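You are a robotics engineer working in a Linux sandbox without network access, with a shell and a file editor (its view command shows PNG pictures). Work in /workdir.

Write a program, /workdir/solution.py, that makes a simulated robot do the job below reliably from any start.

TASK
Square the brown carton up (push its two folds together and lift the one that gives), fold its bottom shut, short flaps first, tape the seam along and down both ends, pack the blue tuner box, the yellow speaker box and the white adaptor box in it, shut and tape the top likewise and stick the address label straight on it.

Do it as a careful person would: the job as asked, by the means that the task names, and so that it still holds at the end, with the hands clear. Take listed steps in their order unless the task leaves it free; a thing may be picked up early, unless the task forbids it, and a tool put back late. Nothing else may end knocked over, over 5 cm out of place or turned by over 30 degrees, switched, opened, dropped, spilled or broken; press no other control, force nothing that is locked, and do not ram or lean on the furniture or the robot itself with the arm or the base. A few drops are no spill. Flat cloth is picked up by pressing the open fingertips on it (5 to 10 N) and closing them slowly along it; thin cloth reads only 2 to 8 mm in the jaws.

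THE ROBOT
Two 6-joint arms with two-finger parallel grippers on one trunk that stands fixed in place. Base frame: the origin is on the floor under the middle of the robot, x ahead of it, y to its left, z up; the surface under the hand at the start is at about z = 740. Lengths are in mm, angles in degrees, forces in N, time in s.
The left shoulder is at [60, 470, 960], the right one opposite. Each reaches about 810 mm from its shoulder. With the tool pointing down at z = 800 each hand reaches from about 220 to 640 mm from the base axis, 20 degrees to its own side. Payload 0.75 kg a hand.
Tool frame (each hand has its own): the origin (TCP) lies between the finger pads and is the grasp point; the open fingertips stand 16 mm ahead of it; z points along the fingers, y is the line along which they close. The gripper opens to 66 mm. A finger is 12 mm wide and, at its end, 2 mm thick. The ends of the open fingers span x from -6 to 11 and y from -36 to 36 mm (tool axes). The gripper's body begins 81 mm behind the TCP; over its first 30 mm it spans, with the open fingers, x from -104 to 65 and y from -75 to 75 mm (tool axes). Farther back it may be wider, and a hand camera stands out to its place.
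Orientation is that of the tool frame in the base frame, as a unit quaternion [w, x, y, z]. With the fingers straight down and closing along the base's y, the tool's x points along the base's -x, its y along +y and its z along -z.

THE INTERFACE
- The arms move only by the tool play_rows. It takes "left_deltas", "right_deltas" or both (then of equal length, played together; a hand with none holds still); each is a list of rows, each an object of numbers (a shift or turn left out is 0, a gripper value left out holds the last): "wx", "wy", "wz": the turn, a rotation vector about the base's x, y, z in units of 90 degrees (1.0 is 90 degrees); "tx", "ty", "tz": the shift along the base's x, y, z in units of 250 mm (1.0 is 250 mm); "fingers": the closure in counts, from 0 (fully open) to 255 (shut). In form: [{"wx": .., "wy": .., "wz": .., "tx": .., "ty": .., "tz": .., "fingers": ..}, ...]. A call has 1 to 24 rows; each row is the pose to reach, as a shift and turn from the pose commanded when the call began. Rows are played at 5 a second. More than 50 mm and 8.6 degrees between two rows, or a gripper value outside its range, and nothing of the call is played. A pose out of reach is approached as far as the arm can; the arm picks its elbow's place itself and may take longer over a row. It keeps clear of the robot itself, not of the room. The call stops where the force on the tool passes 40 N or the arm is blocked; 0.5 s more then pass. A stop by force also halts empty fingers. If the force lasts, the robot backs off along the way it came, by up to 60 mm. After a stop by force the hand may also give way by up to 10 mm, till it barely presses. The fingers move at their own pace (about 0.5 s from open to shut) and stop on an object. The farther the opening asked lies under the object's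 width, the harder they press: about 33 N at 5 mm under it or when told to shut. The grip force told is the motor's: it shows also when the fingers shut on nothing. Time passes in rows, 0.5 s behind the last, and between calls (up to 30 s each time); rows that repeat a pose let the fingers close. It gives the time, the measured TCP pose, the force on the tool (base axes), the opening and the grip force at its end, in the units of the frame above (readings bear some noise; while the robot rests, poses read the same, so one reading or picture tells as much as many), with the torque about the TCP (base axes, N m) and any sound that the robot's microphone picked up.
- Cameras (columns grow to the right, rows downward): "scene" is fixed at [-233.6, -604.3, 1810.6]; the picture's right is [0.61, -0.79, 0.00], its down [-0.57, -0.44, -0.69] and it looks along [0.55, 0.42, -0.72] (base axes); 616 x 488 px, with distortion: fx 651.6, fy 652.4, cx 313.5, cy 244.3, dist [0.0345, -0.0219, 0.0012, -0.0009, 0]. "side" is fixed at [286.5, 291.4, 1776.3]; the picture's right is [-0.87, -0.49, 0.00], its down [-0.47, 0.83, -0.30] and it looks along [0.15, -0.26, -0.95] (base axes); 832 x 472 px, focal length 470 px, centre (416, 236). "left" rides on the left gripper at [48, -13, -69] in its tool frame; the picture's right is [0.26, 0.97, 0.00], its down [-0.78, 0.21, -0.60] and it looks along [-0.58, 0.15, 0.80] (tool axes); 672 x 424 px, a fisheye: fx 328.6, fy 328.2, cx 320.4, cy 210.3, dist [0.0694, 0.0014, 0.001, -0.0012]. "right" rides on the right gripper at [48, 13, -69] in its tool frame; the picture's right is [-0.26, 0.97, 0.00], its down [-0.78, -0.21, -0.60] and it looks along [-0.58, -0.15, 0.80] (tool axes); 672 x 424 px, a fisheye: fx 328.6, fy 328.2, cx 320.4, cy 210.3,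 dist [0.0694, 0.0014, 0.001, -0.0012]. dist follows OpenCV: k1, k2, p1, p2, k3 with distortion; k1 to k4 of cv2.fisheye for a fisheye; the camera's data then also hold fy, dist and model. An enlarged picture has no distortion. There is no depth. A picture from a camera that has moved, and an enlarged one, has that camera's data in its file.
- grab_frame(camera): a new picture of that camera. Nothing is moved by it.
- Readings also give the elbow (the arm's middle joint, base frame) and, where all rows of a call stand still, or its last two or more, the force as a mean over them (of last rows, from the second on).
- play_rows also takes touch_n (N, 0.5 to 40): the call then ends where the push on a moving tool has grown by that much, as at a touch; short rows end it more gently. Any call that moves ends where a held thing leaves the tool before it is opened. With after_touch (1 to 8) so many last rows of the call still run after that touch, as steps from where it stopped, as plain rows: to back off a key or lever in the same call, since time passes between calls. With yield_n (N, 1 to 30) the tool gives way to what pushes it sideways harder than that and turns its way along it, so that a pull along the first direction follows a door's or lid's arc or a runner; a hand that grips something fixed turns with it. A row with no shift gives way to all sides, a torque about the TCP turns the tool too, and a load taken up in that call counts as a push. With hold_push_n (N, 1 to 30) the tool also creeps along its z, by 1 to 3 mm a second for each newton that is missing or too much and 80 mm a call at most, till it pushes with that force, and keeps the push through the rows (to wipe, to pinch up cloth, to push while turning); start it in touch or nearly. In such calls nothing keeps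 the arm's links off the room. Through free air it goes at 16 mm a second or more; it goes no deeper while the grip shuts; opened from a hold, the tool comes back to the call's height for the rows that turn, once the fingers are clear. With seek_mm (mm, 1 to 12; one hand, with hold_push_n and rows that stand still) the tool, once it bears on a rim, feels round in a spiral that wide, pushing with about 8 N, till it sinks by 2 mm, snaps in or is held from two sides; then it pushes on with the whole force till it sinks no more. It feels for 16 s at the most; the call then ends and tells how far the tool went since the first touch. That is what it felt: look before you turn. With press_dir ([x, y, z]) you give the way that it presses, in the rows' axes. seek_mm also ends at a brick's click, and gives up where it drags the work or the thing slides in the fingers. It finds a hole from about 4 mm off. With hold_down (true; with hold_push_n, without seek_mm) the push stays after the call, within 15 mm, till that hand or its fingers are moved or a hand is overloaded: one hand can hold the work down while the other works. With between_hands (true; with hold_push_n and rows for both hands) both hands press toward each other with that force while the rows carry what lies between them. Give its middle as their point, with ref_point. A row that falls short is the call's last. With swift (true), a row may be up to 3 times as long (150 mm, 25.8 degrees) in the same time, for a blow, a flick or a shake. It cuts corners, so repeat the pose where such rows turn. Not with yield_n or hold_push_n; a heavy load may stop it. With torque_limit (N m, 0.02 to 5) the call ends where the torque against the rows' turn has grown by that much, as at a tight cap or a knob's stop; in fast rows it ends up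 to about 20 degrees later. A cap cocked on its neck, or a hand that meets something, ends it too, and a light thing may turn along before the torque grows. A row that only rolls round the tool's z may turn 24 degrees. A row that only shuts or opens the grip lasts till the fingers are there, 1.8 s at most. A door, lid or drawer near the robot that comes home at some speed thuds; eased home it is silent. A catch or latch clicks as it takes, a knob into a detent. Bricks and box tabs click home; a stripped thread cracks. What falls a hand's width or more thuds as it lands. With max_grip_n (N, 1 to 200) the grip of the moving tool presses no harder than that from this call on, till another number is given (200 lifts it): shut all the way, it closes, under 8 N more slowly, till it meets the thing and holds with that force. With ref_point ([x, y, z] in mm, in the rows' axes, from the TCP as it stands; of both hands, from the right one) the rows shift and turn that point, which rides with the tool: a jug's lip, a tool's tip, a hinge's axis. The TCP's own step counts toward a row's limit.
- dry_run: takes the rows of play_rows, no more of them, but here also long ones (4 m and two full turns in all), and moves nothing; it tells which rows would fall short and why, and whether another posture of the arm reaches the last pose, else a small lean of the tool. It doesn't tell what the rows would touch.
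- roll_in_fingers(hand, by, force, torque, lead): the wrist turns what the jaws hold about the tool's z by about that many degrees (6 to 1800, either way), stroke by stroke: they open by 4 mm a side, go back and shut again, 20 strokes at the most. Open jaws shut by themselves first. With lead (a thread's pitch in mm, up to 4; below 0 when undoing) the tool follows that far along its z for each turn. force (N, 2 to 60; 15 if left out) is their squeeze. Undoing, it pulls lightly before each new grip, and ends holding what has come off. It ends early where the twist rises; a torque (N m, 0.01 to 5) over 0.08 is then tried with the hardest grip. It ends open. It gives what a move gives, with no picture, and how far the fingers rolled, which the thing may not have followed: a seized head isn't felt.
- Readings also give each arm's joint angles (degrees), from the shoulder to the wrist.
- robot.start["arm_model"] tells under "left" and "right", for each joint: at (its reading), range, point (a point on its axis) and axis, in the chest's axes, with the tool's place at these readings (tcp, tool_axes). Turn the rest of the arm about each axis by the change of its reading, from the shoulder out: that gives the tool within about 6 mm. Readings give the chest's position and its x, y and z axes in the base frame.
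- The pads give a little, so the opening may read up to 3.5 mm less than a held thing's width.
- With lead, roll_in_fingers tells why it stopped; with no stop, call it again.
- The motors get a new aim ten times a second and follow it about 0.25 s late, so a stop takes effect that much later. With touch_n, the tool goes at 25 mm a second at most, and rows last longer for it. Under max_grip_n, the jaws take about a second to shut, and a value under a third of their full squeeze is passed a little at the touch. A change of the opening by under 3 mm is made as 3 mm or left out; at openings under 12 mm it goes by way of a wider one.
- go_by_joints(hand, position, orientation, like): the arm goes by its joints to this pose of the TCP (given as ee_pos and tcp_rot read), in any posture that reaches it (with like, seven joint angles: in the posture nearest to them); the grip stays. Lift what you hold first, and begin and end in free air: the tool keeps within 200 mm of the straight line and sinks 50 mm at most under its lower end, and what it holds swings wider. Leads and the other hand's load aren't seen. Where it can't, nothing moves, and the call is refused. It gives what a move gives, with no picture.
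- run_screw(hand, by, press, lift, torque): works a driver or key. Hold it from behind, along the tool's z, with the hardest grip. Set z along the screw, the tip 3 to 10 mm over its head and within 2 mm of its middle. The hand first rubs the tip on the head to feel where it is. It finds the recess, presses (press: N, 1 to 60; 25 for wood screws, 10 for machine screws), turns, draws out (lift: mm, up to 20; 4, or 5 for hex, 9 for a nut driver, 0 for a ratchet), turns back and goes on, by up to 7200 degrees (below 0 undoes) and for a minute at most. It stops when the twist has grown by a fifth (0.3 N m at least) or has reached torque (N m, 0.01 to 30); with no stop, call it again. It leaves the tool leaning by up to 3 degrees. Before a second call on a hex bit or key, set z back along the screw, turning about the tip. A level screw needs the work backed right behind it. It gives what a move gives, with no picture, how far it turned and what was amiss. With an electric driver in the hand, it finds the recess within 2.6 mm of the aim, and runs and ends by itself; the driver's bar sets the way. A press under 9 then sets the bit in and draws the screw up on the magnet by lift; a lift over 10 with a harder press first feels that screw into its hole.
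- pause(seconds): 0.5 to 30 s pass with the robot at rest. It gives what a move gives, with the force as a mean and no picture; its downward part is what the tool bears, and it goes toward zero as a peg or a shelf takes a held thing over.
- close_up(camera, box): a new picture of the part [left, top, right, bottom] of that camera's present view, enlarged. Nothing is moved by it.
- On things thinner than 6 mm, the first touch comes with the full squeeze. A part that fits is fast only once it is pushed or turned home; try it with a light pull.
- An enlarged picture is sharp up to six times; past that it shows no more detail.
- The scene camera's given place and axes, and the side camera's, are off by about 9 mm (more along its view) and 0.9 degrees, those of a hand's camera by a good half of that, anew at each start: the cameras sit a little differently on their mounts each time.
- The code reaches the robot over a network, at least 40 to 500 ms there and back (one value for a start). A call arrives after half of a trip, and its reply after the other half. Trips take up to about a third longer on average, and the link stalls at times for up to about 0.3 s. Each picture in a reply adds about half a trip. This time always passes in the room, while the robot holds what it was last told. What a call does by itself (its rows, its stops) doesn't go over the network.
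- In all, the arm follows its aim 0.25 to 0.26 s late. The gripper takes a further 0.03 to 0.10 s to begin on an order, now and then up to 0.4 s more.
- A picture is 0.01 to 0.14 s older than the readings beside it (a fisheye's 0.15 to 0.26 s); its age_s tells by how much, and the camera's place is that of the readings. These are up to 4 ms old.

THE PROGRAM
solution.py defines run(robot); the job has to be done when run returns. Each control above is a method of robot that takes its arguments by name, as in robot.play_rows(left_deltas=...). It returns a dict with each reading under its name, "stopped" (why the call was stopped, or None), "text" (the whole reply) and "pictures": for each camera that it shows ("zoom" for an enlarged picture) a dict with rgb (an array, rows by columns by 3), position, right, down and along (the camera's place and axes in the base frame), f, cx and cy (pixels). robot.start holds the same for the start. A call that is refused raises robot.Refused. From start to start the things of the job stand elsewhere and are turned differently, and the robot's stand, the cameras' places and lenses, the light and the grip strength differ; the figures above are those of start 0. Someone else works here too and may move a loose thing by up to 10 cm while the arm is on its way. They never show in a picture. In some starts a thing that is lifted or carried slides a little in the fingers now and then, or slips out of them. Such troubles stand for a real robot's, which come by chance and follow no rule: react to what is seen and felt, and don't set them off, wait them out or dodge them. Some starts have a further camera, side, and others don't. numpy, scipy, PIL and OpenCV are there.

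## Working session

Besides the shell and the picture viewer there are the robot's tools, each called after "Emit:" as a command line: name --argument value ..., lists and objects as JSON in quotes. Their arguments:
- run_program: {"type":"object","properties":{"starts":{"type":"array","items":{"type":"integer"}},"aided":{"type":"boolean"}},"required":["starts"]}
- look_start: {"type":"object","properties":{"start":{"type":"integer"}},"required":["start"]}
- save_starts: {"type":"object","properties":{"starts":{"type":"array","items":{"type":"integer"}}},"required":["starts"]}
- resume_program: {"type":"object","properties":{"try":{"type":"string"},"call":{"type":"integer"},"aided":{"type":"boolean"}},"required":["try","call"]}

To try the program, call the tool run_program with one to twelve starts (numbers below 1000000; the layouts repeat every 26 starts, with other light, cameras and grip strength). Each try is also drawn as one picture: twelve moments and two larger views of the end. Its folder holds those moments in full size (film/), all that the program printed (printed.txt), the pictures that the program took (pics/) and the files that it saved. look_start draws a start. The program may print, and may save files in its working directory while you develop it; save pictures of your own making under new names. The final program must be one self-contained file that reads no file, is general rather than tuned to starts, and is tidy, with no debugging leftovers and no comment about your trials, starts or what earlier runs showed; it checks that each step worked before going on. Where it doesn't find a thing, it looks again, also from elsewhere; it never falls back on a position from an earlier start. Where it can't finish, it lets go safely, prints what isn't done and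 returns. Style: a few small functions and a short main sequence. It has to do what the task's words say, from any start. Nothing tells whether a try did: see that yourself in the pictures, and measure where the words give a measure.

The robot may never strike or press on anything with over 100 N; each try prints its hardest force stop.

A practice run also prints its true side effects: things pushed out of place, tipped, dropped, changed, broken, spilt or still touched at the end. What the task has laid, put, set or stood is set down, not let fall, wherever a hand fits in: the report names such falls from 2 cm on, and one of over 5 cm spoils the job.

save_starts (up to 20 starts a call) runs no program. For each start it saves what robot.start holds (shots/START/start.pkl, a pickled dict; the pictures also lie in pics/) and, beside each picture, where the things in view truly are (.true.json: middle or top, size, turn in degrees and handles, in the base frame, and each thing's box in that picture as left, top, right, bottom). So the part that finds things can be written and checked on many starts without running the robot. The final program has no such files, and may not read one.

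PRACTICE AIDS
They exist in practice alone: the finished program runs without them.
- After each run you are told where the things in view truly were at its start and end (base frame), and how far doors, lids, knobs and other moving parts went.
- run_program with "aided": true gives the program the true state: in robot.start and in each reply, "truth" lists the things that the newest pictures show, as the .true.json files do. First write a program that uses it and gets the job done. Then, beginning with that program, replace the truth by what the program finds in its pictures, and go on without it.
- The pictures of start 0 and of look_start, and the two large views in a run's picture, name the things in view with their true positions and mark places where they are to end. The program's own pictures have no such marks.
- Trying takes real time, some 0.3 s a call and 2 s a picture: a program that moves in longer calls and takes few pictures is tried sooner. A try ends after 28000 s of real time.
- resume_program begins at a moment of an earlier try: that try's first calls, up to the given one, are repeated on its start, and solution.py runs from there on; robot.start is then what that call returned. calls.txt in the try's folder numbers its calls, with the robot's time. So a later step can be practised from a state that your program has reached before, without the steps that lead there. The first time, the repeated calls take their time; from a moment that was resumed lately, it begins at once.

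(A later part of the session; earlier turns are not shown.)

```bash
cd /workdir; cat p/c_see.py p/d_things.py
```

```text
from b_arm import *


# ---------------------------------------------------------------- seeing

EDGES = np.array([(i, i | bit) for i in range(8) for bit in (1, 2, 4) if not i & bit])

# A colour is a range of tones (log red/green, log green/blue, log brightness) from lit to shaded, and a tolerance.
BROWN = (0.20, 0.31, 5.0), (0.33, 0.55, 4.0), (0.09, 0.14, 1.2)
BLUE = (-0.31, -0.34, 4.9), (-0.48, -0.47, 4.2), (0.13, 0.12, 0.9)
YELLOW = (0.16, 0.8, 5.1), (0.2, 1.1, 4.4), (0.1, 0.25, 1.0)
WHITE = (0.01, 0.03, 5.6), (0.02, 0.06, 4.9), (0.09, 0.09, 0.35)
PAPER = (0.01, 0.01, 5.7), (0.01, 0.01, 5.3), (0.09, 0.07, 0.35)
RED = (0.6, 0.0, 4.9), (1.05, 0.12, 4.3), (0.3, 0.15, 1.0)
TAPE = (0.38, 0.68, 4.9), (0.43, 0.82, 4.2), (0.1, 0.18, 1.0)
GREEN = (-0.30, 0.12, 4.8), (-0.38, 0.15, 4.2), (0.12, 0.1, 1.0)


def sample(image, pixels):
    flat = pixels.astype(np.float32).reshape(-1, 2)
    padded = np.pad(flat, ((0, 1000 - len(flat) % 1000), (0, 0))).reshape(-1, 1000, 2)
    values = cv2.remap(image, padded, None, cv2.INTER_LINEAR)
    return values.reshape(-1, *image.shape[2:])[:len(flat)].reshape(pixels.shape[:-1] + image.shape[2:])


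class View:
    """A hand camera's picture, with the joint readings that it was taken at."""

    def __init__(self, picture, arm, other):
        self.arm, self.lens = arm, {key: picture[key] for key in ('f', 'fy', 'cx', 'cy', 'dist')}
        self.reading = arm.ik(camera_pose(picture) @ inv(arm.given_mount), arm.reading)
        if self.reading is None:
            self.reading = arm.reading
        self.rgb = cv2.GaussianBlur(picture['rgb'].astype(np.float32), (0, 0), 0.7)
        self.others = other.balls(other.reading + other.offset)
        self.settle()

    def settle(self):
        """Works out where the camera truly was, and masks what the robot hides."""
        self.frame = self.arm.fk(self.reading + self.arm.offset) @ self.arm.mount
        self.clear = np.pad(np.ones(np.subtract(self.rgb.shape[:2], 4), np.float32), 2) * self.arm.past_fingers
        for centre, radius in zip(self.local(self.others[:, :3]), self.others[:, 3]):
            if centre[2] > 0:
                cv2.circle(self.clear, self.project(centre).astype(int).tolist(), int(1.3 * radius * self.lens['f'] / norm(centre)), 0, -1)

    def local(self, points):
        return put(inv(self.frame), points)

    def project(self, points):
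        """Pixels of points in the camera's own frame."""
        k, lens = self.lens['dist'], self.lens
        radius = np.hypot(points[..., 0], points[..., 1]) + 1e-9
        angle = np.arctan2(radius, points[..., 2])
        square = np.minimum(angle, 1.5) ** 2
        scale = angle * (1 + square * (k[0] + square * (k[1] + square * (k[2] + square * k[3])))) / radius
        return points[..., :2] * scale[..., None] * [lens['f'], lens['fy']] + [lens['cx'], lens['cy']]

    def tones(self):
        log = np.log(self.rgb + 8)
        return np.stack([log[..., 0] - log[..., 1], log[..., 1] - log[..., 2], log.mean(2)], 2) - self.arm.cast

    def like(self, *colours):
        """For each pixel, from 0 to 1, how well it matches one of these colours."""
        tones, best = self.tones(), 0
        for lit, shaded, tolerance in colours:
            off, span = (tones - lit) / tolerance, np.subtract(shaded, lit) / tolerance
            off -= np.clip(off @ span / (span @ span), 0, 1)[..., None] * span
            best = np.maximum(best, np.exp(-(off ** 2).sum(2)))
        return best.astype(np.float32)


def on_edges(solid, spots):
    corners = solid.reshape(-1, 3)
    first, second, share = spots
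    return corners[first] + (corners[second] - corners[first]) * share[:, None]


def outline(view, solid, spacing):
    """Spots on the outline of a solid in the camera's frame, with their pixels and outward normals."""
    corners = solid.reshape(-1, 3)
    ends = (EDGES + 8 * np.arange(len(solid))[:, None, None]).reshape(-1, 2)
    counts = np.round(norm(corners[ends[:, 0]] - corners[ends[:, 1]], axis=1) / spacing).astype(int)
    spots = (*np.repeat(ends, counts, 0).T, np.concatenate([(np.arange(n) + 0.5) / max(n, 1) for n in counts]))
    points = on_edges(solid, spots)
    aside = np.cross(points, corners[spots[1]] - corners[spots[0]])
    aside *= norm(points, axis=1, keepdims=True) / (norm(aside, axis=1, keepdims=True) + 1e-9) / view.lens['f']
    hit = np.array([np.isfinite(first_hit(points + pixels * aside, solid)) for pixels in (-2, -0.3, 0.3, 2)])
    keep = (hit[0] == hit[1]) & (hit[2] == hit[3]) & (hit[1] != hit[2])
    points, aside = points[keep], (aside * np.where(hit[1], 1, -1)[:, None])[keep]
    pixels = view.project(points)
    normals = view.project(points + aside) - pixels
    return tuple(part[keep] for part in spots), pixels, normals / norm(normals, axis=1, keepdims=True)


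def find_edges(view, like, solid, reach, spacing):
    """Where the picture has an edge of the right colour within `reach` pixels of the outline."""
    spots, pixels, normals = outline(view, solid, spacing)
    steps = np.arange(-reach - 3, reach + 3.01, 0.5)
    lines = pixels[:, None] + normals[:, None] * steps[:, None]
    alike, clear, rgb = sample(like, lines), sample(view.clear, lines), sample(view.rgb, lines)
    strength = (norm(rgb[:, 8:-4] - rgb[:, 4:-8], axis=2) * np.clip(alike[:, :-12] - alike[:, 12:], 0, 1)
                * clear[:, :-12] * clear[:, 12:])
    best = strength.argmax(1)
    good = np.nonzero((strength.max(1) > 5) & (best > 0) & (best < strength.shape[1] - 1))[0]
    before, peak, after = (strength[good, best[good] + i] for i in (-1, 0, 1))
    offsets = steps[6 + best[good]] + 0.25 * (before - after) / (before - 2 * peak + after - 1e-9)
    visible = (sample(view.clear, pixels) > 0.99).sum()
    return tuple(part[good] for part in spots), pixels[good] + normals[good] * offsets[:, None], normals[good], visible


def misses(view, solid, edges):
    spots, pixels, normals, _ = edges
    return ((view.project(on_edges(solid, spots)) - pixels) * normals).sum(1)


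def adjust(views, model, edges, x, sigma, scale):
    """Least squares on the edges found, with little weight on those that miss by more than `scale` pixels."""
    def cost(x):
        off = np.concatenate([misses(*each) for each in zip(views, model(x), edges)]) / scale
        return np.r_[0.5 * np.sign(off) * np.sqrt(np.log1p(off ** 2)), x / sigma]
    return least_squares(cost, x, x_scale=sigma, max_nfev=12).x


def fit(views, likes, model, sigma, reaches, x=None, spacing=8.0):
    """Varies x by about sigma till the solids of model(x), one for each view, lie on the edges seen.
    Gives x and the share of the visible outline that was found."""
    sigma = np.array(sigma, float)
    x = np.zeros(len(sigma)) if x is None else x
    for reach in reaches:
        edges = [find_edges(*each, reach, spacing) for each in zip(views, likes, model(x))]
        x = adjust(views, model, edges, x, sigma, max(0.7, reach / 5))
    found = sum((np.abs(misses(*each)) < 2).sum() for each in zip(views, model(x), edges))
    return x, found / max(sum(each[3] for each in edges), 25)


def contrast(view, like, solid, shifts, cell):
    """For each shift of the solid, how much of its outline parts this colour from another, and how much is in view."""
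    spots, _, normals = outline(view, solid, max(cell, 1.5) * 1.5)
    points = on_edges(solid, spots)
    pixels = view.project(points + shifts[:, None])
    across = normals * (1 + 0.7 * cell * view.lens['f'] / norm(points, axis=1, keepdims=True))
    clear = sample(view.clear, pixels - across) * sample(view.clear, pixels + across)
    return np.array([((sample(like, pixels - across) - sample(like, pixels + across)) * clear).sum(1), clear.sum(1), clear.sum(1) * 0 + len(points)])


def search(views, likes, solid, frame, span, turns, cell):
    """The level shift and turn of a frame at which the solid stands out best."""
    steps = np.arange(-int(span / cell), int(span / cell) + 1) * cell
    shifts = np.array([(x, y, 0) for x in steps for y in steps])
    best = -np.inf, frame
    for turn in turns:
        turned = about(frame[:3, 3], rz(turn)) @ frame
        parted, clear, whole = sum(contrast(view, like, view.local(put(turned, solid)), shifts @ view.frame[:3, :3], cell)
                                   for view, like in zip(views, likes))
        score = parted / (clear + 0.2 * whole + 1)
        if score.max() > best[0]:
            best = score.max(), pose(shifts[score.argmax()]) @ turned
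    return best[1]
from c_see import *


# ---------------------------------------------------------------- the things of the job

TABLE, BOARD = 740.0, 748.0
LENGTH, WIDTH, HALF, FLAP, CARD = 240.0, 170.0, 50.7, 86.5, 4.0
FRONT, LEFT, BACK, RIGHT = range(4)
TOP = HALF + CARD / 2
LYING = ry(-90)


def panel(side, wall=90.0, angle=0.0):
    """The frame of an upper flap: on the middle of its crease, x out along the flap, z off its inner face.
    The carton's frame lies in its middle, with y along the seam and z up; `wall` is the angle at its left fold."""
    slant = np.array([sin(wall), -cos(wall), 0])
    way, middle = [(Y, -slant * WIDTH), (slant, Y * LENGTH), (-Y, slant * WIDTH), (-slant, -Y * LENGTH)][side]
    inward = np.cross(way, Z)
    crease = middle / 2 - inward * CARD / 2 + Z * (HALF - CARD * (side % 2))
    return pose(crease, np.column_stack([Z, -way, inward])) @ ry(-angle)


def carton_shape(angles):
    """Walls and flaps, from the wall angle, the four upper flaps' angles and the lower flaps' common one."""
    wall, lower, blocks = angles[0], angles[5], []
    for side, upper in enumerate(angles[1:5]):
        width, half = (LENGTH, WIDTH)[side % 2], HALF - CARD * (side % 2)
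        flap = block([FLAP / 2, 0, 0], [FLAP, width - 6, CARD])
        blocks += [put(panel(side, wall), block([-half, 0, 0], [2 * half, width, CARD])),
                   put(panel(side, wall, upper), flap), put(panel(side, wall, lower), flap) * [1, 1, -1]]
    return np.array(blocks)


def disc(centre, radius, height, parts=8):
    side = 2 * radius * np.tan(np.pi / 2 / parts)
    return [put(pose(centre) @ rz(180 * i / parts), block(NONE, [1.99 * radius, side, height])) for i in range(parts)]


class Thing:
    """Something of known shape and colour, and where it is thought to be."""

    def __init__(self, name, colours, shape, frame, angles=(), balls=((0, 0, 0, 10),)):
        self.name, self.colours, self.shape, self.frame = name, colours, shape, frame
        self.angles, self.balls = np.array(angles, float), np.array(balls, float)

    def blocks(self, angles=None):
        return self.shape(self.angles if angles is None else angles) if callable(self.shape) else np.array(self.shape)

    def solid(self):
        return put(self.frame, self.blocks())

    def place(self):
        return self.frame[:3, 3]


def locate(thing, views, span, turns, cell, give=()):
    """Looks for a thing within `span` and these turns of where it is thought to be, its angles within `give`.
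    Gives its frame, its angles and the share of its outline that was found."""
    likes = [view.like(*thing.colours) for view in views]
    start = search(views, likes, thing.blocks(), thing.frame, span, turns, cell)
    start = search(views, likes, thing.blocks(), start, 15, range(-6, 7, 3), 5)
    foot = thing.solid()[..., 2].min()

    def state(x):
        frame, blocks = moved(start, np.r_[x[:2], 0, 0, 0, x[3]]), thing.blocks(thing.angles + x[4:])
        return up(frame, foot + x[2] - put(frame, blocks)[..., 2].min()), blocks

    def model(x):
        solid = put(*state(x))
        return [view.local(solid) for view in views]
    sigma = np.r_[10, 10, 1.0, 5, np.maximum(give, 1e-3)]
    x, found = fit(views, likes, model, sigma, (20, 14, 9, 5, 3) if len(give) else (9, 5, 3), spacing=8 if len(give) else 4)
    return state(x)[0], thing.angles + x[4:], found


# ---------------------------------------------------------------- calibration

SURVEY = np.array([[19, -32, 123, 27, 80, -6], [94, -26, 145, -70, 57, -26], [74, -7, 128, -27, 32, 87],
                   [45, 7, 95, 16, 66, 8], [1, 42, 77, 73, 98, 67], [-1, 3, 143, 85, 66, -20]], float)
FINGER = np.array([[x, y, z] for xs, ys, z in (((-13.3, 14.6), (36.9, 49.2), -15), ((-2.4, 8), (34, 35.9), 16.9))
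                   for x in xs for y in ys])


def find_mount(arm, views):
    """Where the camera truly sits, from the fingers: they are what stays dark in all its pictures."""
    view = copy.copy(views[0])
    view.rgb = np.max([each.rgb for each in views], 0)
    light = view.rgb.mean(2)
    bright, dark = np.median(light[:100]), np.percentile(light[150:], 15)
    like = np.clip(3 * ((bright + dark) / 2 - light) / (bright - dark) + 0.5, 0, 1).astype(np.float32)
    view.clear = np.ones_like(like)
    fingers = put(inv(arm.mount), [FINGER, FINGER * [1, -1, 1]])
    shifts = np.array(list(itertools.product(np.arange(-16.0, 17, 2), repeat=3)))
    rough = shifts[contrast(view, like, fingers, shifts, 1.2)[0].argmax()]
    x, _ = fit([view], [like], lambda x: [put(twist(x), fingers)], [4, 4, 7, 0.35, 0.35, 0.35], (10, 6, 3, 3), np.r_[rough, NONE], 1.5)
    arm.mount = arm.mount @ inv(twist(x))
    arm.past_fingers = cv2.erode((like < 0.5).astype(np.float32), np.ones((7, 7)))


def find_cast(arm, views, carton):
    """How this camera tints the carton's brown."""
    spots = put(carton.frame, [(7, y, z) for y in range(-150, 151, 10) for z in range(-100, 101, 10)])
    tones = [sample(view.tones(), pixels)[sample(view.clear, pixels) > 0.99]
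             for view in views for pixels in [view.project(view.local(spots))]]
    arm.cast = arm.cast + np.median(np.concatenate(tones), 0) - BROWN[0]


def own_edges(view, like, carton):
    """The flat carton's edges in one view, however far off its camera's place still is."""
    frame = search([view], [like], carton.blocks(), carton.frame, 70, range(-8, 9, 4), 10)
    solid = view.local(put(frame, carton.blocks()))
    x, _ = fit([view], [like], lambda x: [put(twist(x), solid)], [30, 30, 30, 4, 4, 4], (18, 12, 7, 4))
    return find_edges(view, like, put(twist(x), solid), 3, 8)


def calibrate(arms, views, carton):
    """Finds the joints' offsets, the cameras' mounts and the flat carton's place that make all views agree.
    Gives the share of the carton's outline that they then show."""
    for arm in arms:
        find_mount(arm, [view for view in views if view.arm is arm])
    for view in views:
        view.settle()
    carton.frame = search(views, [view.like(BROWN) for view in views], carton.blocks(), carton.frame, 225, range(-32, 33, 8), 25)
    for arm in arms:
        find_cast(arm, [view for view in views if view.arm is arm], carton)
    likes, flat = [view.like(BROWN) for view in views], carton.blocks()

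    def state(x):
        return ({arm: (arm.offset + part[:6], about(TIP * Z, twist(part[6:])) @ arm.mount) for arm, part in zip(arms, (x[:12], x[12:24]))},
                moved(carton.frame, np.r_[x[24:26], 0, 0, 0, x[26]]))

    def model(x):
        hands, frame = state(x)
        return [put(inv(view.arm.fk(view.reading + hands[view.arm][0]) @ hands[view.arm][1]) @ frame, flat) for view in views]
    sigma = np.r_[[1.5, 1.5, 1.5, 3, 3, 3, 0.7, 0.7, 0.7, 0.4, 0.4, 0.4] * 2, 30, 30, 5]
    x, edges = np.zeros(len(sigma)), [own_edges(view, like, carton) for view, like in zip(views, likes)]
    for scale in (40, 8):
        x = adjust(views, model, edges, x, sigma, scale)
    x, found = fit(views, likes, model, sigma, (6, 3), x)
    hands, carton.frame = state(x)
    for arm, (offset, arm.mount) in hands.items():
        arm.q, arm.offset = arm.q + offset - arm.offset, offset
    return found
```

```bash
cd /workdir; cat p/e_bot.py p/f_carton.py
```

```text
from d_things import *


# ---------------------------------------------------------------- the robot at its table

ROOM = np.array([block([500, 0, BOARD - 50], [2000, 3000, 100]), block([-100, 0, 738], [580, 3000, 200]),
                 block([60, 470, 850], [140, 140, 380]), block([60, -470, 850], [140, 140, 380])])
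SIGHT = unit([0, -0.22, 1])
VANTAGES = (-130, 220, 380), (-30, 150, 450), (-220, 120, 330)
CLOSE = (-110, 0, 290), (-140, 90, 380), (-40, -60, 420)
SEARCHES = (24, (-6, 0, 6), 8), (132, range(-40, 41, 8), 12), (224, range(-90, 90, 10), 14)


class Bot:
    """Both arms, and the things that they have to keep clear of."""

    def __init__(self, robot):
        self.robot = robot
        self.left, self.right = self.arms = [Arm(name, robot.start) for name in ('left', 'right')]
        self.things, self.heard = {}, []

    def other(self, arm):
        return self.right if arm is self.left else self.left

    def call(self, control, arms, **arguments):
        """A control that moves these arms."""
        try:
            reply = getattr(self.robot, control)(**arguments)
        except self.robot.Refused as refusal:
            for arm in arms:
                arm.give_in()
            raise Trouble(str(refusal))
        for arm in self.arms:
            arm.read(reply)
        self.heard += ', '.join(re.findall(r'^heard: (.*)', reply['text'], re.M)).split(', ')
        if reply['stopped']:
            for arm in arms:
                arm.give_in()
            raise Trouble(reply['stopped'])

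    def paths(self, orders, mm, deg):
        """Joint angles, row by row, that take the arms through their goals in step with each other."""
        paths = [[arm.q] for arm, *_ in orders]
        for leg in range(max(len(goals) for _, goals, *_ in orders)):
            def lines(rows):
                found = [arm.line(path[-1], goals[min(leg, len(goals) - 1)], rows) for path, (arm, goals, *_) in zip(paths, orders)]
                if None in found:
                    raise Trouble('a pose is out of reach')
                return found
            sizes = [np.divide(apart(arm.fk(a), arm.fk(b)), (mm, deg)).max()
                     for (arm, *_), path, line in zip(orders, paths, lines(8)) for a, b in zip(path[-1:] + line, line)]
            paths = [path + line for path, line in zip(paths, lines(max(1, int(np.ceil(8 * max(sizes))))))]
        return [path[1:] for path in paths]

    def move(self, *orders, mm=36, deg=6.5, free=False, rest=0, **options):
        """Plays orders made by Arm.to, by at most mm and deg a row, and then `rest` still rows."""
        paths, rest = self.paths(orders, mm, deg), max(rest, 2 * free)
        pushes = [list(np.linspace(arm.push, arm.push if push is None else push, len(path) + 1)[1:])
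                  for (arm, _, _, push), path in zip(orders, paths)]
        paths, pushes = ([each + each[-1:] * rest for each in lists] for lists in (paths, pushes))
        for part in np.array_split(range(len(paths[0])), -(-len(paths[0]) // 24)):
            rows = {arm.name + '_deltas': arm.rows([path[i] for i in part], [push[i] for i in part], gap)
                    for (arm, _, gap, _), path, push in zip(orders, paths, pushes)}
            self.call('play_rows', [arm for arm, *_ in orders], **rows, **options)
        for arm, *_ in orders if free else ():
            if np.abs(arm.reading + arm.offset - arm.q).max() > 8:
                self.swing(arm, arm.q)
            arm.check_command()

    def swing(self, arm, q):
        """By the robot's own joint move, for where rows have left the arm in another posture."""
        arm.q, arm.push, arm.checks = q, NONE, 0
        arm.command = arm.aim(q)
        x, y, z, w = Rotation.from_matrix(arm.command[:3, :3]).as_quat().tolist()
        self.call('go_by_joints', [arm], hand=arm.name, position=arm.command[:3, 3].tolist(), orientation=[w, x, y, z],
                  like=np.insert(q - arm.offset, 2, 0).tolist())

    def grip(self, arms, gap, **options):
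        self.move(*(arm.to(arm.q, gap=gap) for arm in arms), rest=3, **options)

    def clearances(self, arm, path):
        """How far the arm is from everything else at each of these joint angles."""
        solid = np.concatenate([ROOM] + [thing.solid() for thing in self.things.values() if thing is not arm.holds])
        balls, other = np.array([arm.balls(q) for q in path]), self.other(arm).balls(self.other(arm).q)
        room = distance(balls[..., :3].reshape(-1, 3), solid).reshape(len(path), -1)
        mutual = (norm(balls[:, :, None, :3] - other[:, :3], axis=3) - other[:, 3]).min(2)
        return (np.minimum(room, mutual) - balls[..., 3]).min(1)

    def margin(self, arm, route):
        """By how much a route through these joint angles keeps the clearance that it should; that is less near its ends."""
        path = np.concatenate([np.linspace(a, b, 2 + int(np.abs(b - a).max() / 4)) for a, b in zip([arm.q] + route, route)])
        clear, way = self.clearances(arm, path), np.r_[0, np.cumsum(np.abs(np.diff(path, axis=0)).max(1))]
        return (clear - np.minimum(35, np.minimum(clear[0] + way, clear[-1] + way[-1] - way))).min()

    def travel(self, arm, *poses, gap=None, bend=1, **options):
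        """Through free air to these joint angles, or to the first pose in a posture that can follow the others."""
        q = poses[0] if poses[0].ndim == 1 else arm.posture(poses, bend)
        if q is None:
            raise Trouble('a pose is out of reach')
        routes, best = [[q]], (-np.inf, None)
        for lift in np.outer((12, 25, 45), [0, -1, 0, 0, 0, 0]):
            home = np.r_[PARK[:3], arm.q[3:]] + lift, np.r_[PARK[:3], q[3:]] + lift
            routes += [[(arm.q + q) / 2 + lift, q], [arm.q + lift, q + lift, q], [arm.q + lift, *home, q + lift, q]]
        for route in routes:
            best = max(best, (self.margin(arm, route), route), key=lambda each: each[0])
            if best[0] > -1:
                break
        if best[0] < -30:
            raise Trouble('no free way for the %s arm' % arm.name)
        self.move(arm.to(*best[1], gap=gap, push=NONE), free=True, **options)

    def look(self, arm):
        return View(self.robot.grab_frame(camera=arm.name)['pictures'][arm.name], arm, self.other(arm))

    def vantage(self, arm, target, offset):
        """The easiest posture that aims the open hand's camera at a point from this offset, mirrored for the right arm."""
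        def facing(v):
            return rz(bearing(v[0], v[1])) @ ry(bearing(v[2], norm(v[:2])))
        for inward in np.arange(0, 0.8, 0.1):
            eye = target + np.multiply(offset, [1, arm.side, 1])
            eye[:2] += inward * (arm.shoulder - eye)[:2]
            poses = [pose(eye) @ facing(target - eye) @ rz(180 + roll) @ inv(facing(arm.mount[:3, :3] @ SIGHT)) @ pose(-arm.mount[:3, 3])
                     for roll in range(-80, 81, 20)]
            postures = [q for q in (arm.posture([T]) for T in poses) if q is not None and q[4] > 15 and q[2] > 25]
            postures = [q for q in postures if self.clearances(arm, [q])[0] > 25]
            if postures:
                return min(postures, key=lambda q: norm(q[3:] - PARK[3:]))
        raise Trouble('no place to look from')

    def look_at(self, arms, target, offset):
        for arm in arms:
            self.travel(arm, self.vantage(arm, target, offset), gap=OPEN)
        return [self.look(arm) for arm in arms]

    def find(self, thing, arms, views=None, offsets=VANTAGES, give=(), enough=0.6):
        """Sees where a thing is: near where it is thought to be, else farther round, else from elsewhere."""
        for offset in ((None,) if views else ()) + offsets:
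            views = views if offset is None else self.look_at(arms, thing.place(), offset)
            results = []
            for span, turns, cell in SEARCHES:
                results.append(locate(thing, views, span, turns, cell, give))
                if results[-1][2] > max(enough, 0.7):
                    break
            frame, angles, found = max(results, key=lambda result: result[2])
            if found > enough:
                thing.frame, thing.angles, self.things[thing.name] = frame, angles, thing
                return views
        raise Trouble('the %s is not to be found' % thing.name)
from e_bot import *


# ---------------------------------------------------------------- taking stock

BOXES = (('blue tuner box', BLUE, (120, 50, 40)), ('yellow speaker box', YELLOW, (110, 42, 36)), ('white adaptor box', WHITE, (140, 54, 48)))
GUN = [block([-93.5, -17, 0], [119, 28, 34])] + disc([33, 8, 0], 55, 48)
FEEDER_TOP = 823.0


def survey(bot):
    """Looks at the flat carton from many postures, which also shows how the arms and cameras truly stand."""
    carton = bot.carton = Thing('carton', [BROWN], carton_shape, level(450, -20, TABLE + 7) @ LYING, [2, 0, 0, 0, 0, 0])
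    views = []
    for q in SURVEY:
        bot.move(*(arm.to(q) for arm in bot.arms), free=True)
        views += [bot.look(arm) for arm in bot.arms]
    if calibrate(bot.arms, views, carton) < 0.6:
        raise Trouble('the flat carton is not to be found')
    bot.things[carton.name] = carton
    for view in views:
        view.settle()
    take_stock(bot, views)


def take_stock(bot, views):
    """Finds the other things, and the lane between the two boards in which the carton is worked on."""
    def find(arm, name, colours, shape, frame, enough=0.35, **more):
        thing = Thing(name, colours, shape, frame, **more)
        bot.find(thing, [arm], views, enough=enough)
        return thing
    x, y, _ = bot.carton.place()
    orders = find(bot.left, 'order board', [GREEN], [block(NONE, [220, 340, 1])], level(x + 40, y + 390, BOARD))
    bot.boxes = [find(bot.left, name, [colour], [block(NONE, size)], up(orders.frame, size[2] / 2),
                      balls=[(x, 0, 0, 36) for x in (-45, 0, 45)]) for name, colour, size in BOXES]
    bot.label = find(bot.right, 'label', [PAPER], [block(NONE, [114, 76, 0.5])], level(x + 100, y - 300, FEEDER_TOP), balls=[(30, 0, 0, 40)])
    bot.things['feeder'] = Thing('feeder', [], [block([26, 0, -37.5], [118, 120, 75])], bot.label.frame)
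    bot.gun = find(bot.right, 'tape gun', [RED, TAPE], GUN, bot.label.frame @ shift(-80, -130, -46),
                   balls=[(-130, -17, 0, 25), (33, 8, 0, 60), (120, -35, 0, 40)])
    tools = Thing('packing board', [], [block(NONE, [340, 260, 1])], bot.label.frame @ shift(-70, -55, BOARD - FEEDER_TOP))
    middle = np.array([[470, (orders.place()[1] + tools.place()[1]) / 2, BOARD]])
    left, right = (distance(middle, board.solid())[0] for board in (orders, tools))
    bot.lane = level(470, middle[0, 1] + (left - right) / 2, TABLE, np.mean([wrap(yaw_of(board.frame), 90) for board in (orders, tools)]))
    bot.lane_width = left + right


def in_lane(bot, wanted, leeway):
    """The y nearest to the wanted one that is within `leeway` of the lane's middle."""
    return np.clip(wanted, bot.lane[1, 3] - leeway, bot.lane[1, 3] + leeway)


def resting(bot, frame, height=0.0, angles=None):
    """This frame of the carton, raised or lowered till the carton's lowest corner is at this height over the table."""
    return up(frame, TABLE + height - put(frame, bot.carton.blocks(angles))[..., 2].min())


def see_carton(bot, frame=None, wall=None, upper=None, give=(1, 3, 3, 3, 3, 0)):
    """Notes how the carton should now be, then looks where it is and how far its wall and upper flaps are turned."""
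    carton = bot.carton
    carton.angles[0] = carton.angles[0] if wall is None else wall
    carton.angles[1:5] = carton.angles[1:5] if upper is None else upper
    carton.frame = resting(bot, carton.frame if frame is None else frame)
    views = bot.find(carton, bot.arms, give=give)
    carton.frame = resting(bot, carton.frame)
    return views


def check(worked, complaint):
    if not worked:
        raise Trouble(complaint)


# ---------------------------------------------------------------- squaring the carton up

FOLD = (LENGTH + WIDTH) / 2


def floor_of(carton):
    """The level frame on the table under a carton that lies on its front wall."""
    return level(*carton.place()[:2], TABLE, yaw_of(carton.frame))


def drag_flat(bot):
    """Slides the flat carton, under the fingertips, to where both folds can be got at."""
    goal = bot.lane @ shift(y=min(0, bot.lane_width / 2 - FOLD - 24))

    def tips(F, height):
        return [F @ hand([0, y, z + height], -45 * arm.side, 12) for arm, y, z in zip(bot.arms, (160, -150), (9, 14))]
    for _ in range(3):
        start = floor_of(bot.carton)
        far, angle = apart(start, goal)
        if far < 12 and angle < 4:
            return
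        for arm, *poses in zip(bot.arms, tips(start, 40), tips(start, 0), tips(goal, 0)):
            bot.travel(arm, *poses, gap=0)
        bot.move(*(arm.to(T, push=-6 * Z) for arm, T in zip(bot.arms, tips(start, 0))), mm=7)
        pull = 2 * unit(goal[:3, 3] - start[:3, 3]) - 6 * Z
        bot.move(*(arm.to(T, push=pull) for arm, T in zip(bot.arms, tips(goal, 0))), mm=10, deg=2, rest=1)
        bot.move(*(arm.to(T, push=NONE) for arm, T in zip(bot.arms, tips(goal, 40))), mm=10)
        see_carton(bot, goal @ LYING, give=(0, 0, 0, 0, 0, 0))
    check(apart(floor_of(bot.carton), goal)[0] < 30, 'the flat carton does not slide')


def left_fold(F, y=0.0, z=0.0, lean=21):
    """The shut left fingers on the table, their inner edge at the height of the left fold's crease."""
    return F @ hand([-30, FOLD + 7.5 + y, 1 + z], -90, lean, 180)


def right_fold(F, y=0.0, z=0.0, lean=7.6):
    """The right fingers astride the right fold: the inner one on the back wall, the outer one at the crease."""
    return F @ hand([-30, -FOLD + y + 30 / cos(lean) - 15 * cos(lean), 14 + z - 15 * sin(lean)], 90, lean, 90)


def press_folds(bot, F, force):
    """Pushes the folds together and lifts the right one. Tells whether the carton gave."""
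    left, right = bot.arms
    inward = F[:3, 1]

    def squeeze(force, lift, lean=7.6, **options):
        bot.move(left.to(left_fold(F), push=-force * inward - 6 * Z), right.to(right_fold(F, 0, lift, lean), push=force * inward), **options)
        return norm(put(left.at(), TIP * Z) - put(right.at(), [0, -15, TIP]))
    bot.travel(left, left_fold(F, 10, 40), left_fold(F), left_fold(F, -140, 0, 29), gap=0)
    bot.travel(right, right_fold(F, -10, 40), right_fold(F), right_fold(F, 0, 160, 30), gap=30)
    bot.move(left.to(left_fold(F, 9), push=-6 * Z), right.to(right_fold(F, -10), push=-3 * Z), mm=6)
    bot.move(left.to(left_fold(F), push=-10 * inward - 6 * Z), right.to(right_fold(F), push=10 * inward - 3 * Z), mm=2)
    flat = squeeze(12, 0, rest=2)
    squeeze(12, 18, mm=4)
    squeeze(force, 20, mm=0.4, rest=2)
    squeeze(force - 4, 45, mm=5)
    if flat - squeeze(12, 70, 12, mm=5, rest=2) > 6:
        return True
    squeeze(10, 3, mm=8)
    bot.move(left.to(left_fold(F, 9), left_fold(F, 10, 40), push=NONE), right.to(right_fold(F, -10, 3), right_fold(F, -10, 40), push=NONE), mm=6)
    return False


def open_out(bot, F):
    """Works the creases loose: the right fold goes straight up while the left one comes in, and back again."""
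    left, right = bot.arms

    def arc(walls, force):
        bot.move(left.to(*(left_fold(F, WIDTH * (cos(w) - 1), 0, np.interp(w, (60, 80), (21, 29))) for w in walls), push=-force * F[:3, 1] - 4 * Z),
                 right.to(*(right_fold(F, 0, WIDTH * sin(w) - 10, np.interp(w, (25, 45), (12, 30))) for w in walls), push=force * F[:3, 1]), mm=8, deg=3)
    arc((35,), 5)
    arc((45, 55, 65, 72, 80), 5)
    arc((72, 65, 55, 45, 35), 2)
    bot.move(left.to(left_fold(F, -10), left_fold(F, -5, 90), push=NONE),
             right.to(right_fold(F, -15, 95, 21), right_fold(F, -20, 170, 21), push=NONE), mm=10)


def pop(bot):
    for force in (24, 29, 34):
        drag_flat(bot)
        F = floor_of(bot.carton)
        gave = press_folds(bot, F, force)
        if gave:
            open_out(bot, F)
        see_carton(bot, F @ shift(y=-12 * gave) @ LYING, wall=22 if gave else 2, give=(10, 1, 1, 1, 1, 0))
        if bot.carton.angles[0] > 12:
            return
    raise Trouble('the folds do not give')


def stand_up(bot):
    """Takes the half-open carton by its back bottom flap and stands it bottom up."""
    carton, arm = bot.carton, bot.left if bot.lane[1, 3] > 0 else bot.right
    wall = carton.angles[0] + 9
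    goal = resting(bot, level(405, bot.lane[1, 3], 0))
    spot = [FLAP - 28, WIDTH * cos(wall) / 2, 0]
    pinch = hand(spot, 180 + 30 * arm.side, 90, -90 * arm.side)
    pick, grasp = carton.frame @ panel(BACK, carton.angles[0]) @ about(spot, ry(27)) @ pinch, panel(BACK, wall) @ pinch
    carry = [resting(bot, blend(pick @ inv(grasp), goal, share), 25, [wall, 0, 0, 0, 0, 0]) @ grasp for share in np.linspace(0, 1, 6)]
    bot.travel(bot.other(arm), PARK)
    bot.travel(arm, up(back(pick, 50), 30), back(pick, 45), pick, *carry, goal @ grasp, gap=50)
    bot.move(arm.to(back(pick, 45)), free=True)
    bot.move(arm.to(pick), mm=12)
    bot.grip([arm], 0)
    check(arm.gap > 1, 'the flap is not in the fingers')
    bot.move(arm.to(*carry), mm=15, deg=4)
    bot.move(arm.to(goal @ grasp), mm=6)
    bot.grip([arm], 40)
    bot.move(arm.to(back(goal @ grasp, 55)), mm=15)
    see_carton(bot, goal, wall=wall, give=(10, 3, 3, 3, 3, 0))


def first_plan(bot, plans):
    """The first of these plans, each a list of poses for either arm, that both can follow."""
    for plan in plans:
        if all(arm.posture(poses) is not None for arm, poses in zip(bot.arms, plan)):
            return plan
    raise Trouble('the carton is out of reach')


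def shear(bot):
    """Takes both long flaps and shears the carton well past square, so that it springs back to square."""
    start, wall = bot.carton.frame, bot.carton.angles[0]
    over, goal = (resting(bot, level(405, in_lane(bot, 0, leeway), 0)) for leeway in (35, 80))
    stages = [(blend(start, over, min(1, (w - wall) / 50)), w) for w in np.linspace(wall, 135, 7)] + [(blend(over, goal, 0.5), 112), (goal, 90)]

    def plan(lean):
        def grasp(arm, frame, w):
            return frame @ hand(put(panel(1 - arm.side, w), [FLAP - 25, 0, 0]) + arm.side * 80 * Y, -90 * arm.side, lean, 180)
        return [[up(grasp(arm, start, wall), 55), grasp(arm, start, wall), *(up(grasp(arm, *stage), 6) for stage in stages),
                 grasp(arm, goal, 90), up(grasp(arm, goal, 90), 60)] for arm in bot.arms]
    poses = first_plan(bot, map(plan, (35, 42, 50, 58)))

    def move(part, **options):
        bot.move(*(arm.to(*each[part]) for arm, each in zip(bot.arms, poses)), **options)
    for arm, each in zip(bot.arms, poses):
        bot.travel(arm, *each, gap=46)
    move(slice(1, 2), mm=12)
    bot.grip(bot.arms, 0)
    held = min(arm.gap for arm in bot.arms) > 1
    if held:
        move(slice(2, -2), mm=10)
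        move(slice(-2, -1), mm=4, rest=1)
    bot.grip(bot.arms, 46)
    bot.move(*(arm.to(up(arm.goal(), 60)) for arm in bot.arms), mm=15)
    see_carton(bot, goal if held else start, wall=89 if held else wall, give=(8, 3, 3, 3, 3, 0))
    check(abs(bot.carton.angles[0] - 90) < 7, 'the carton is not square')
```

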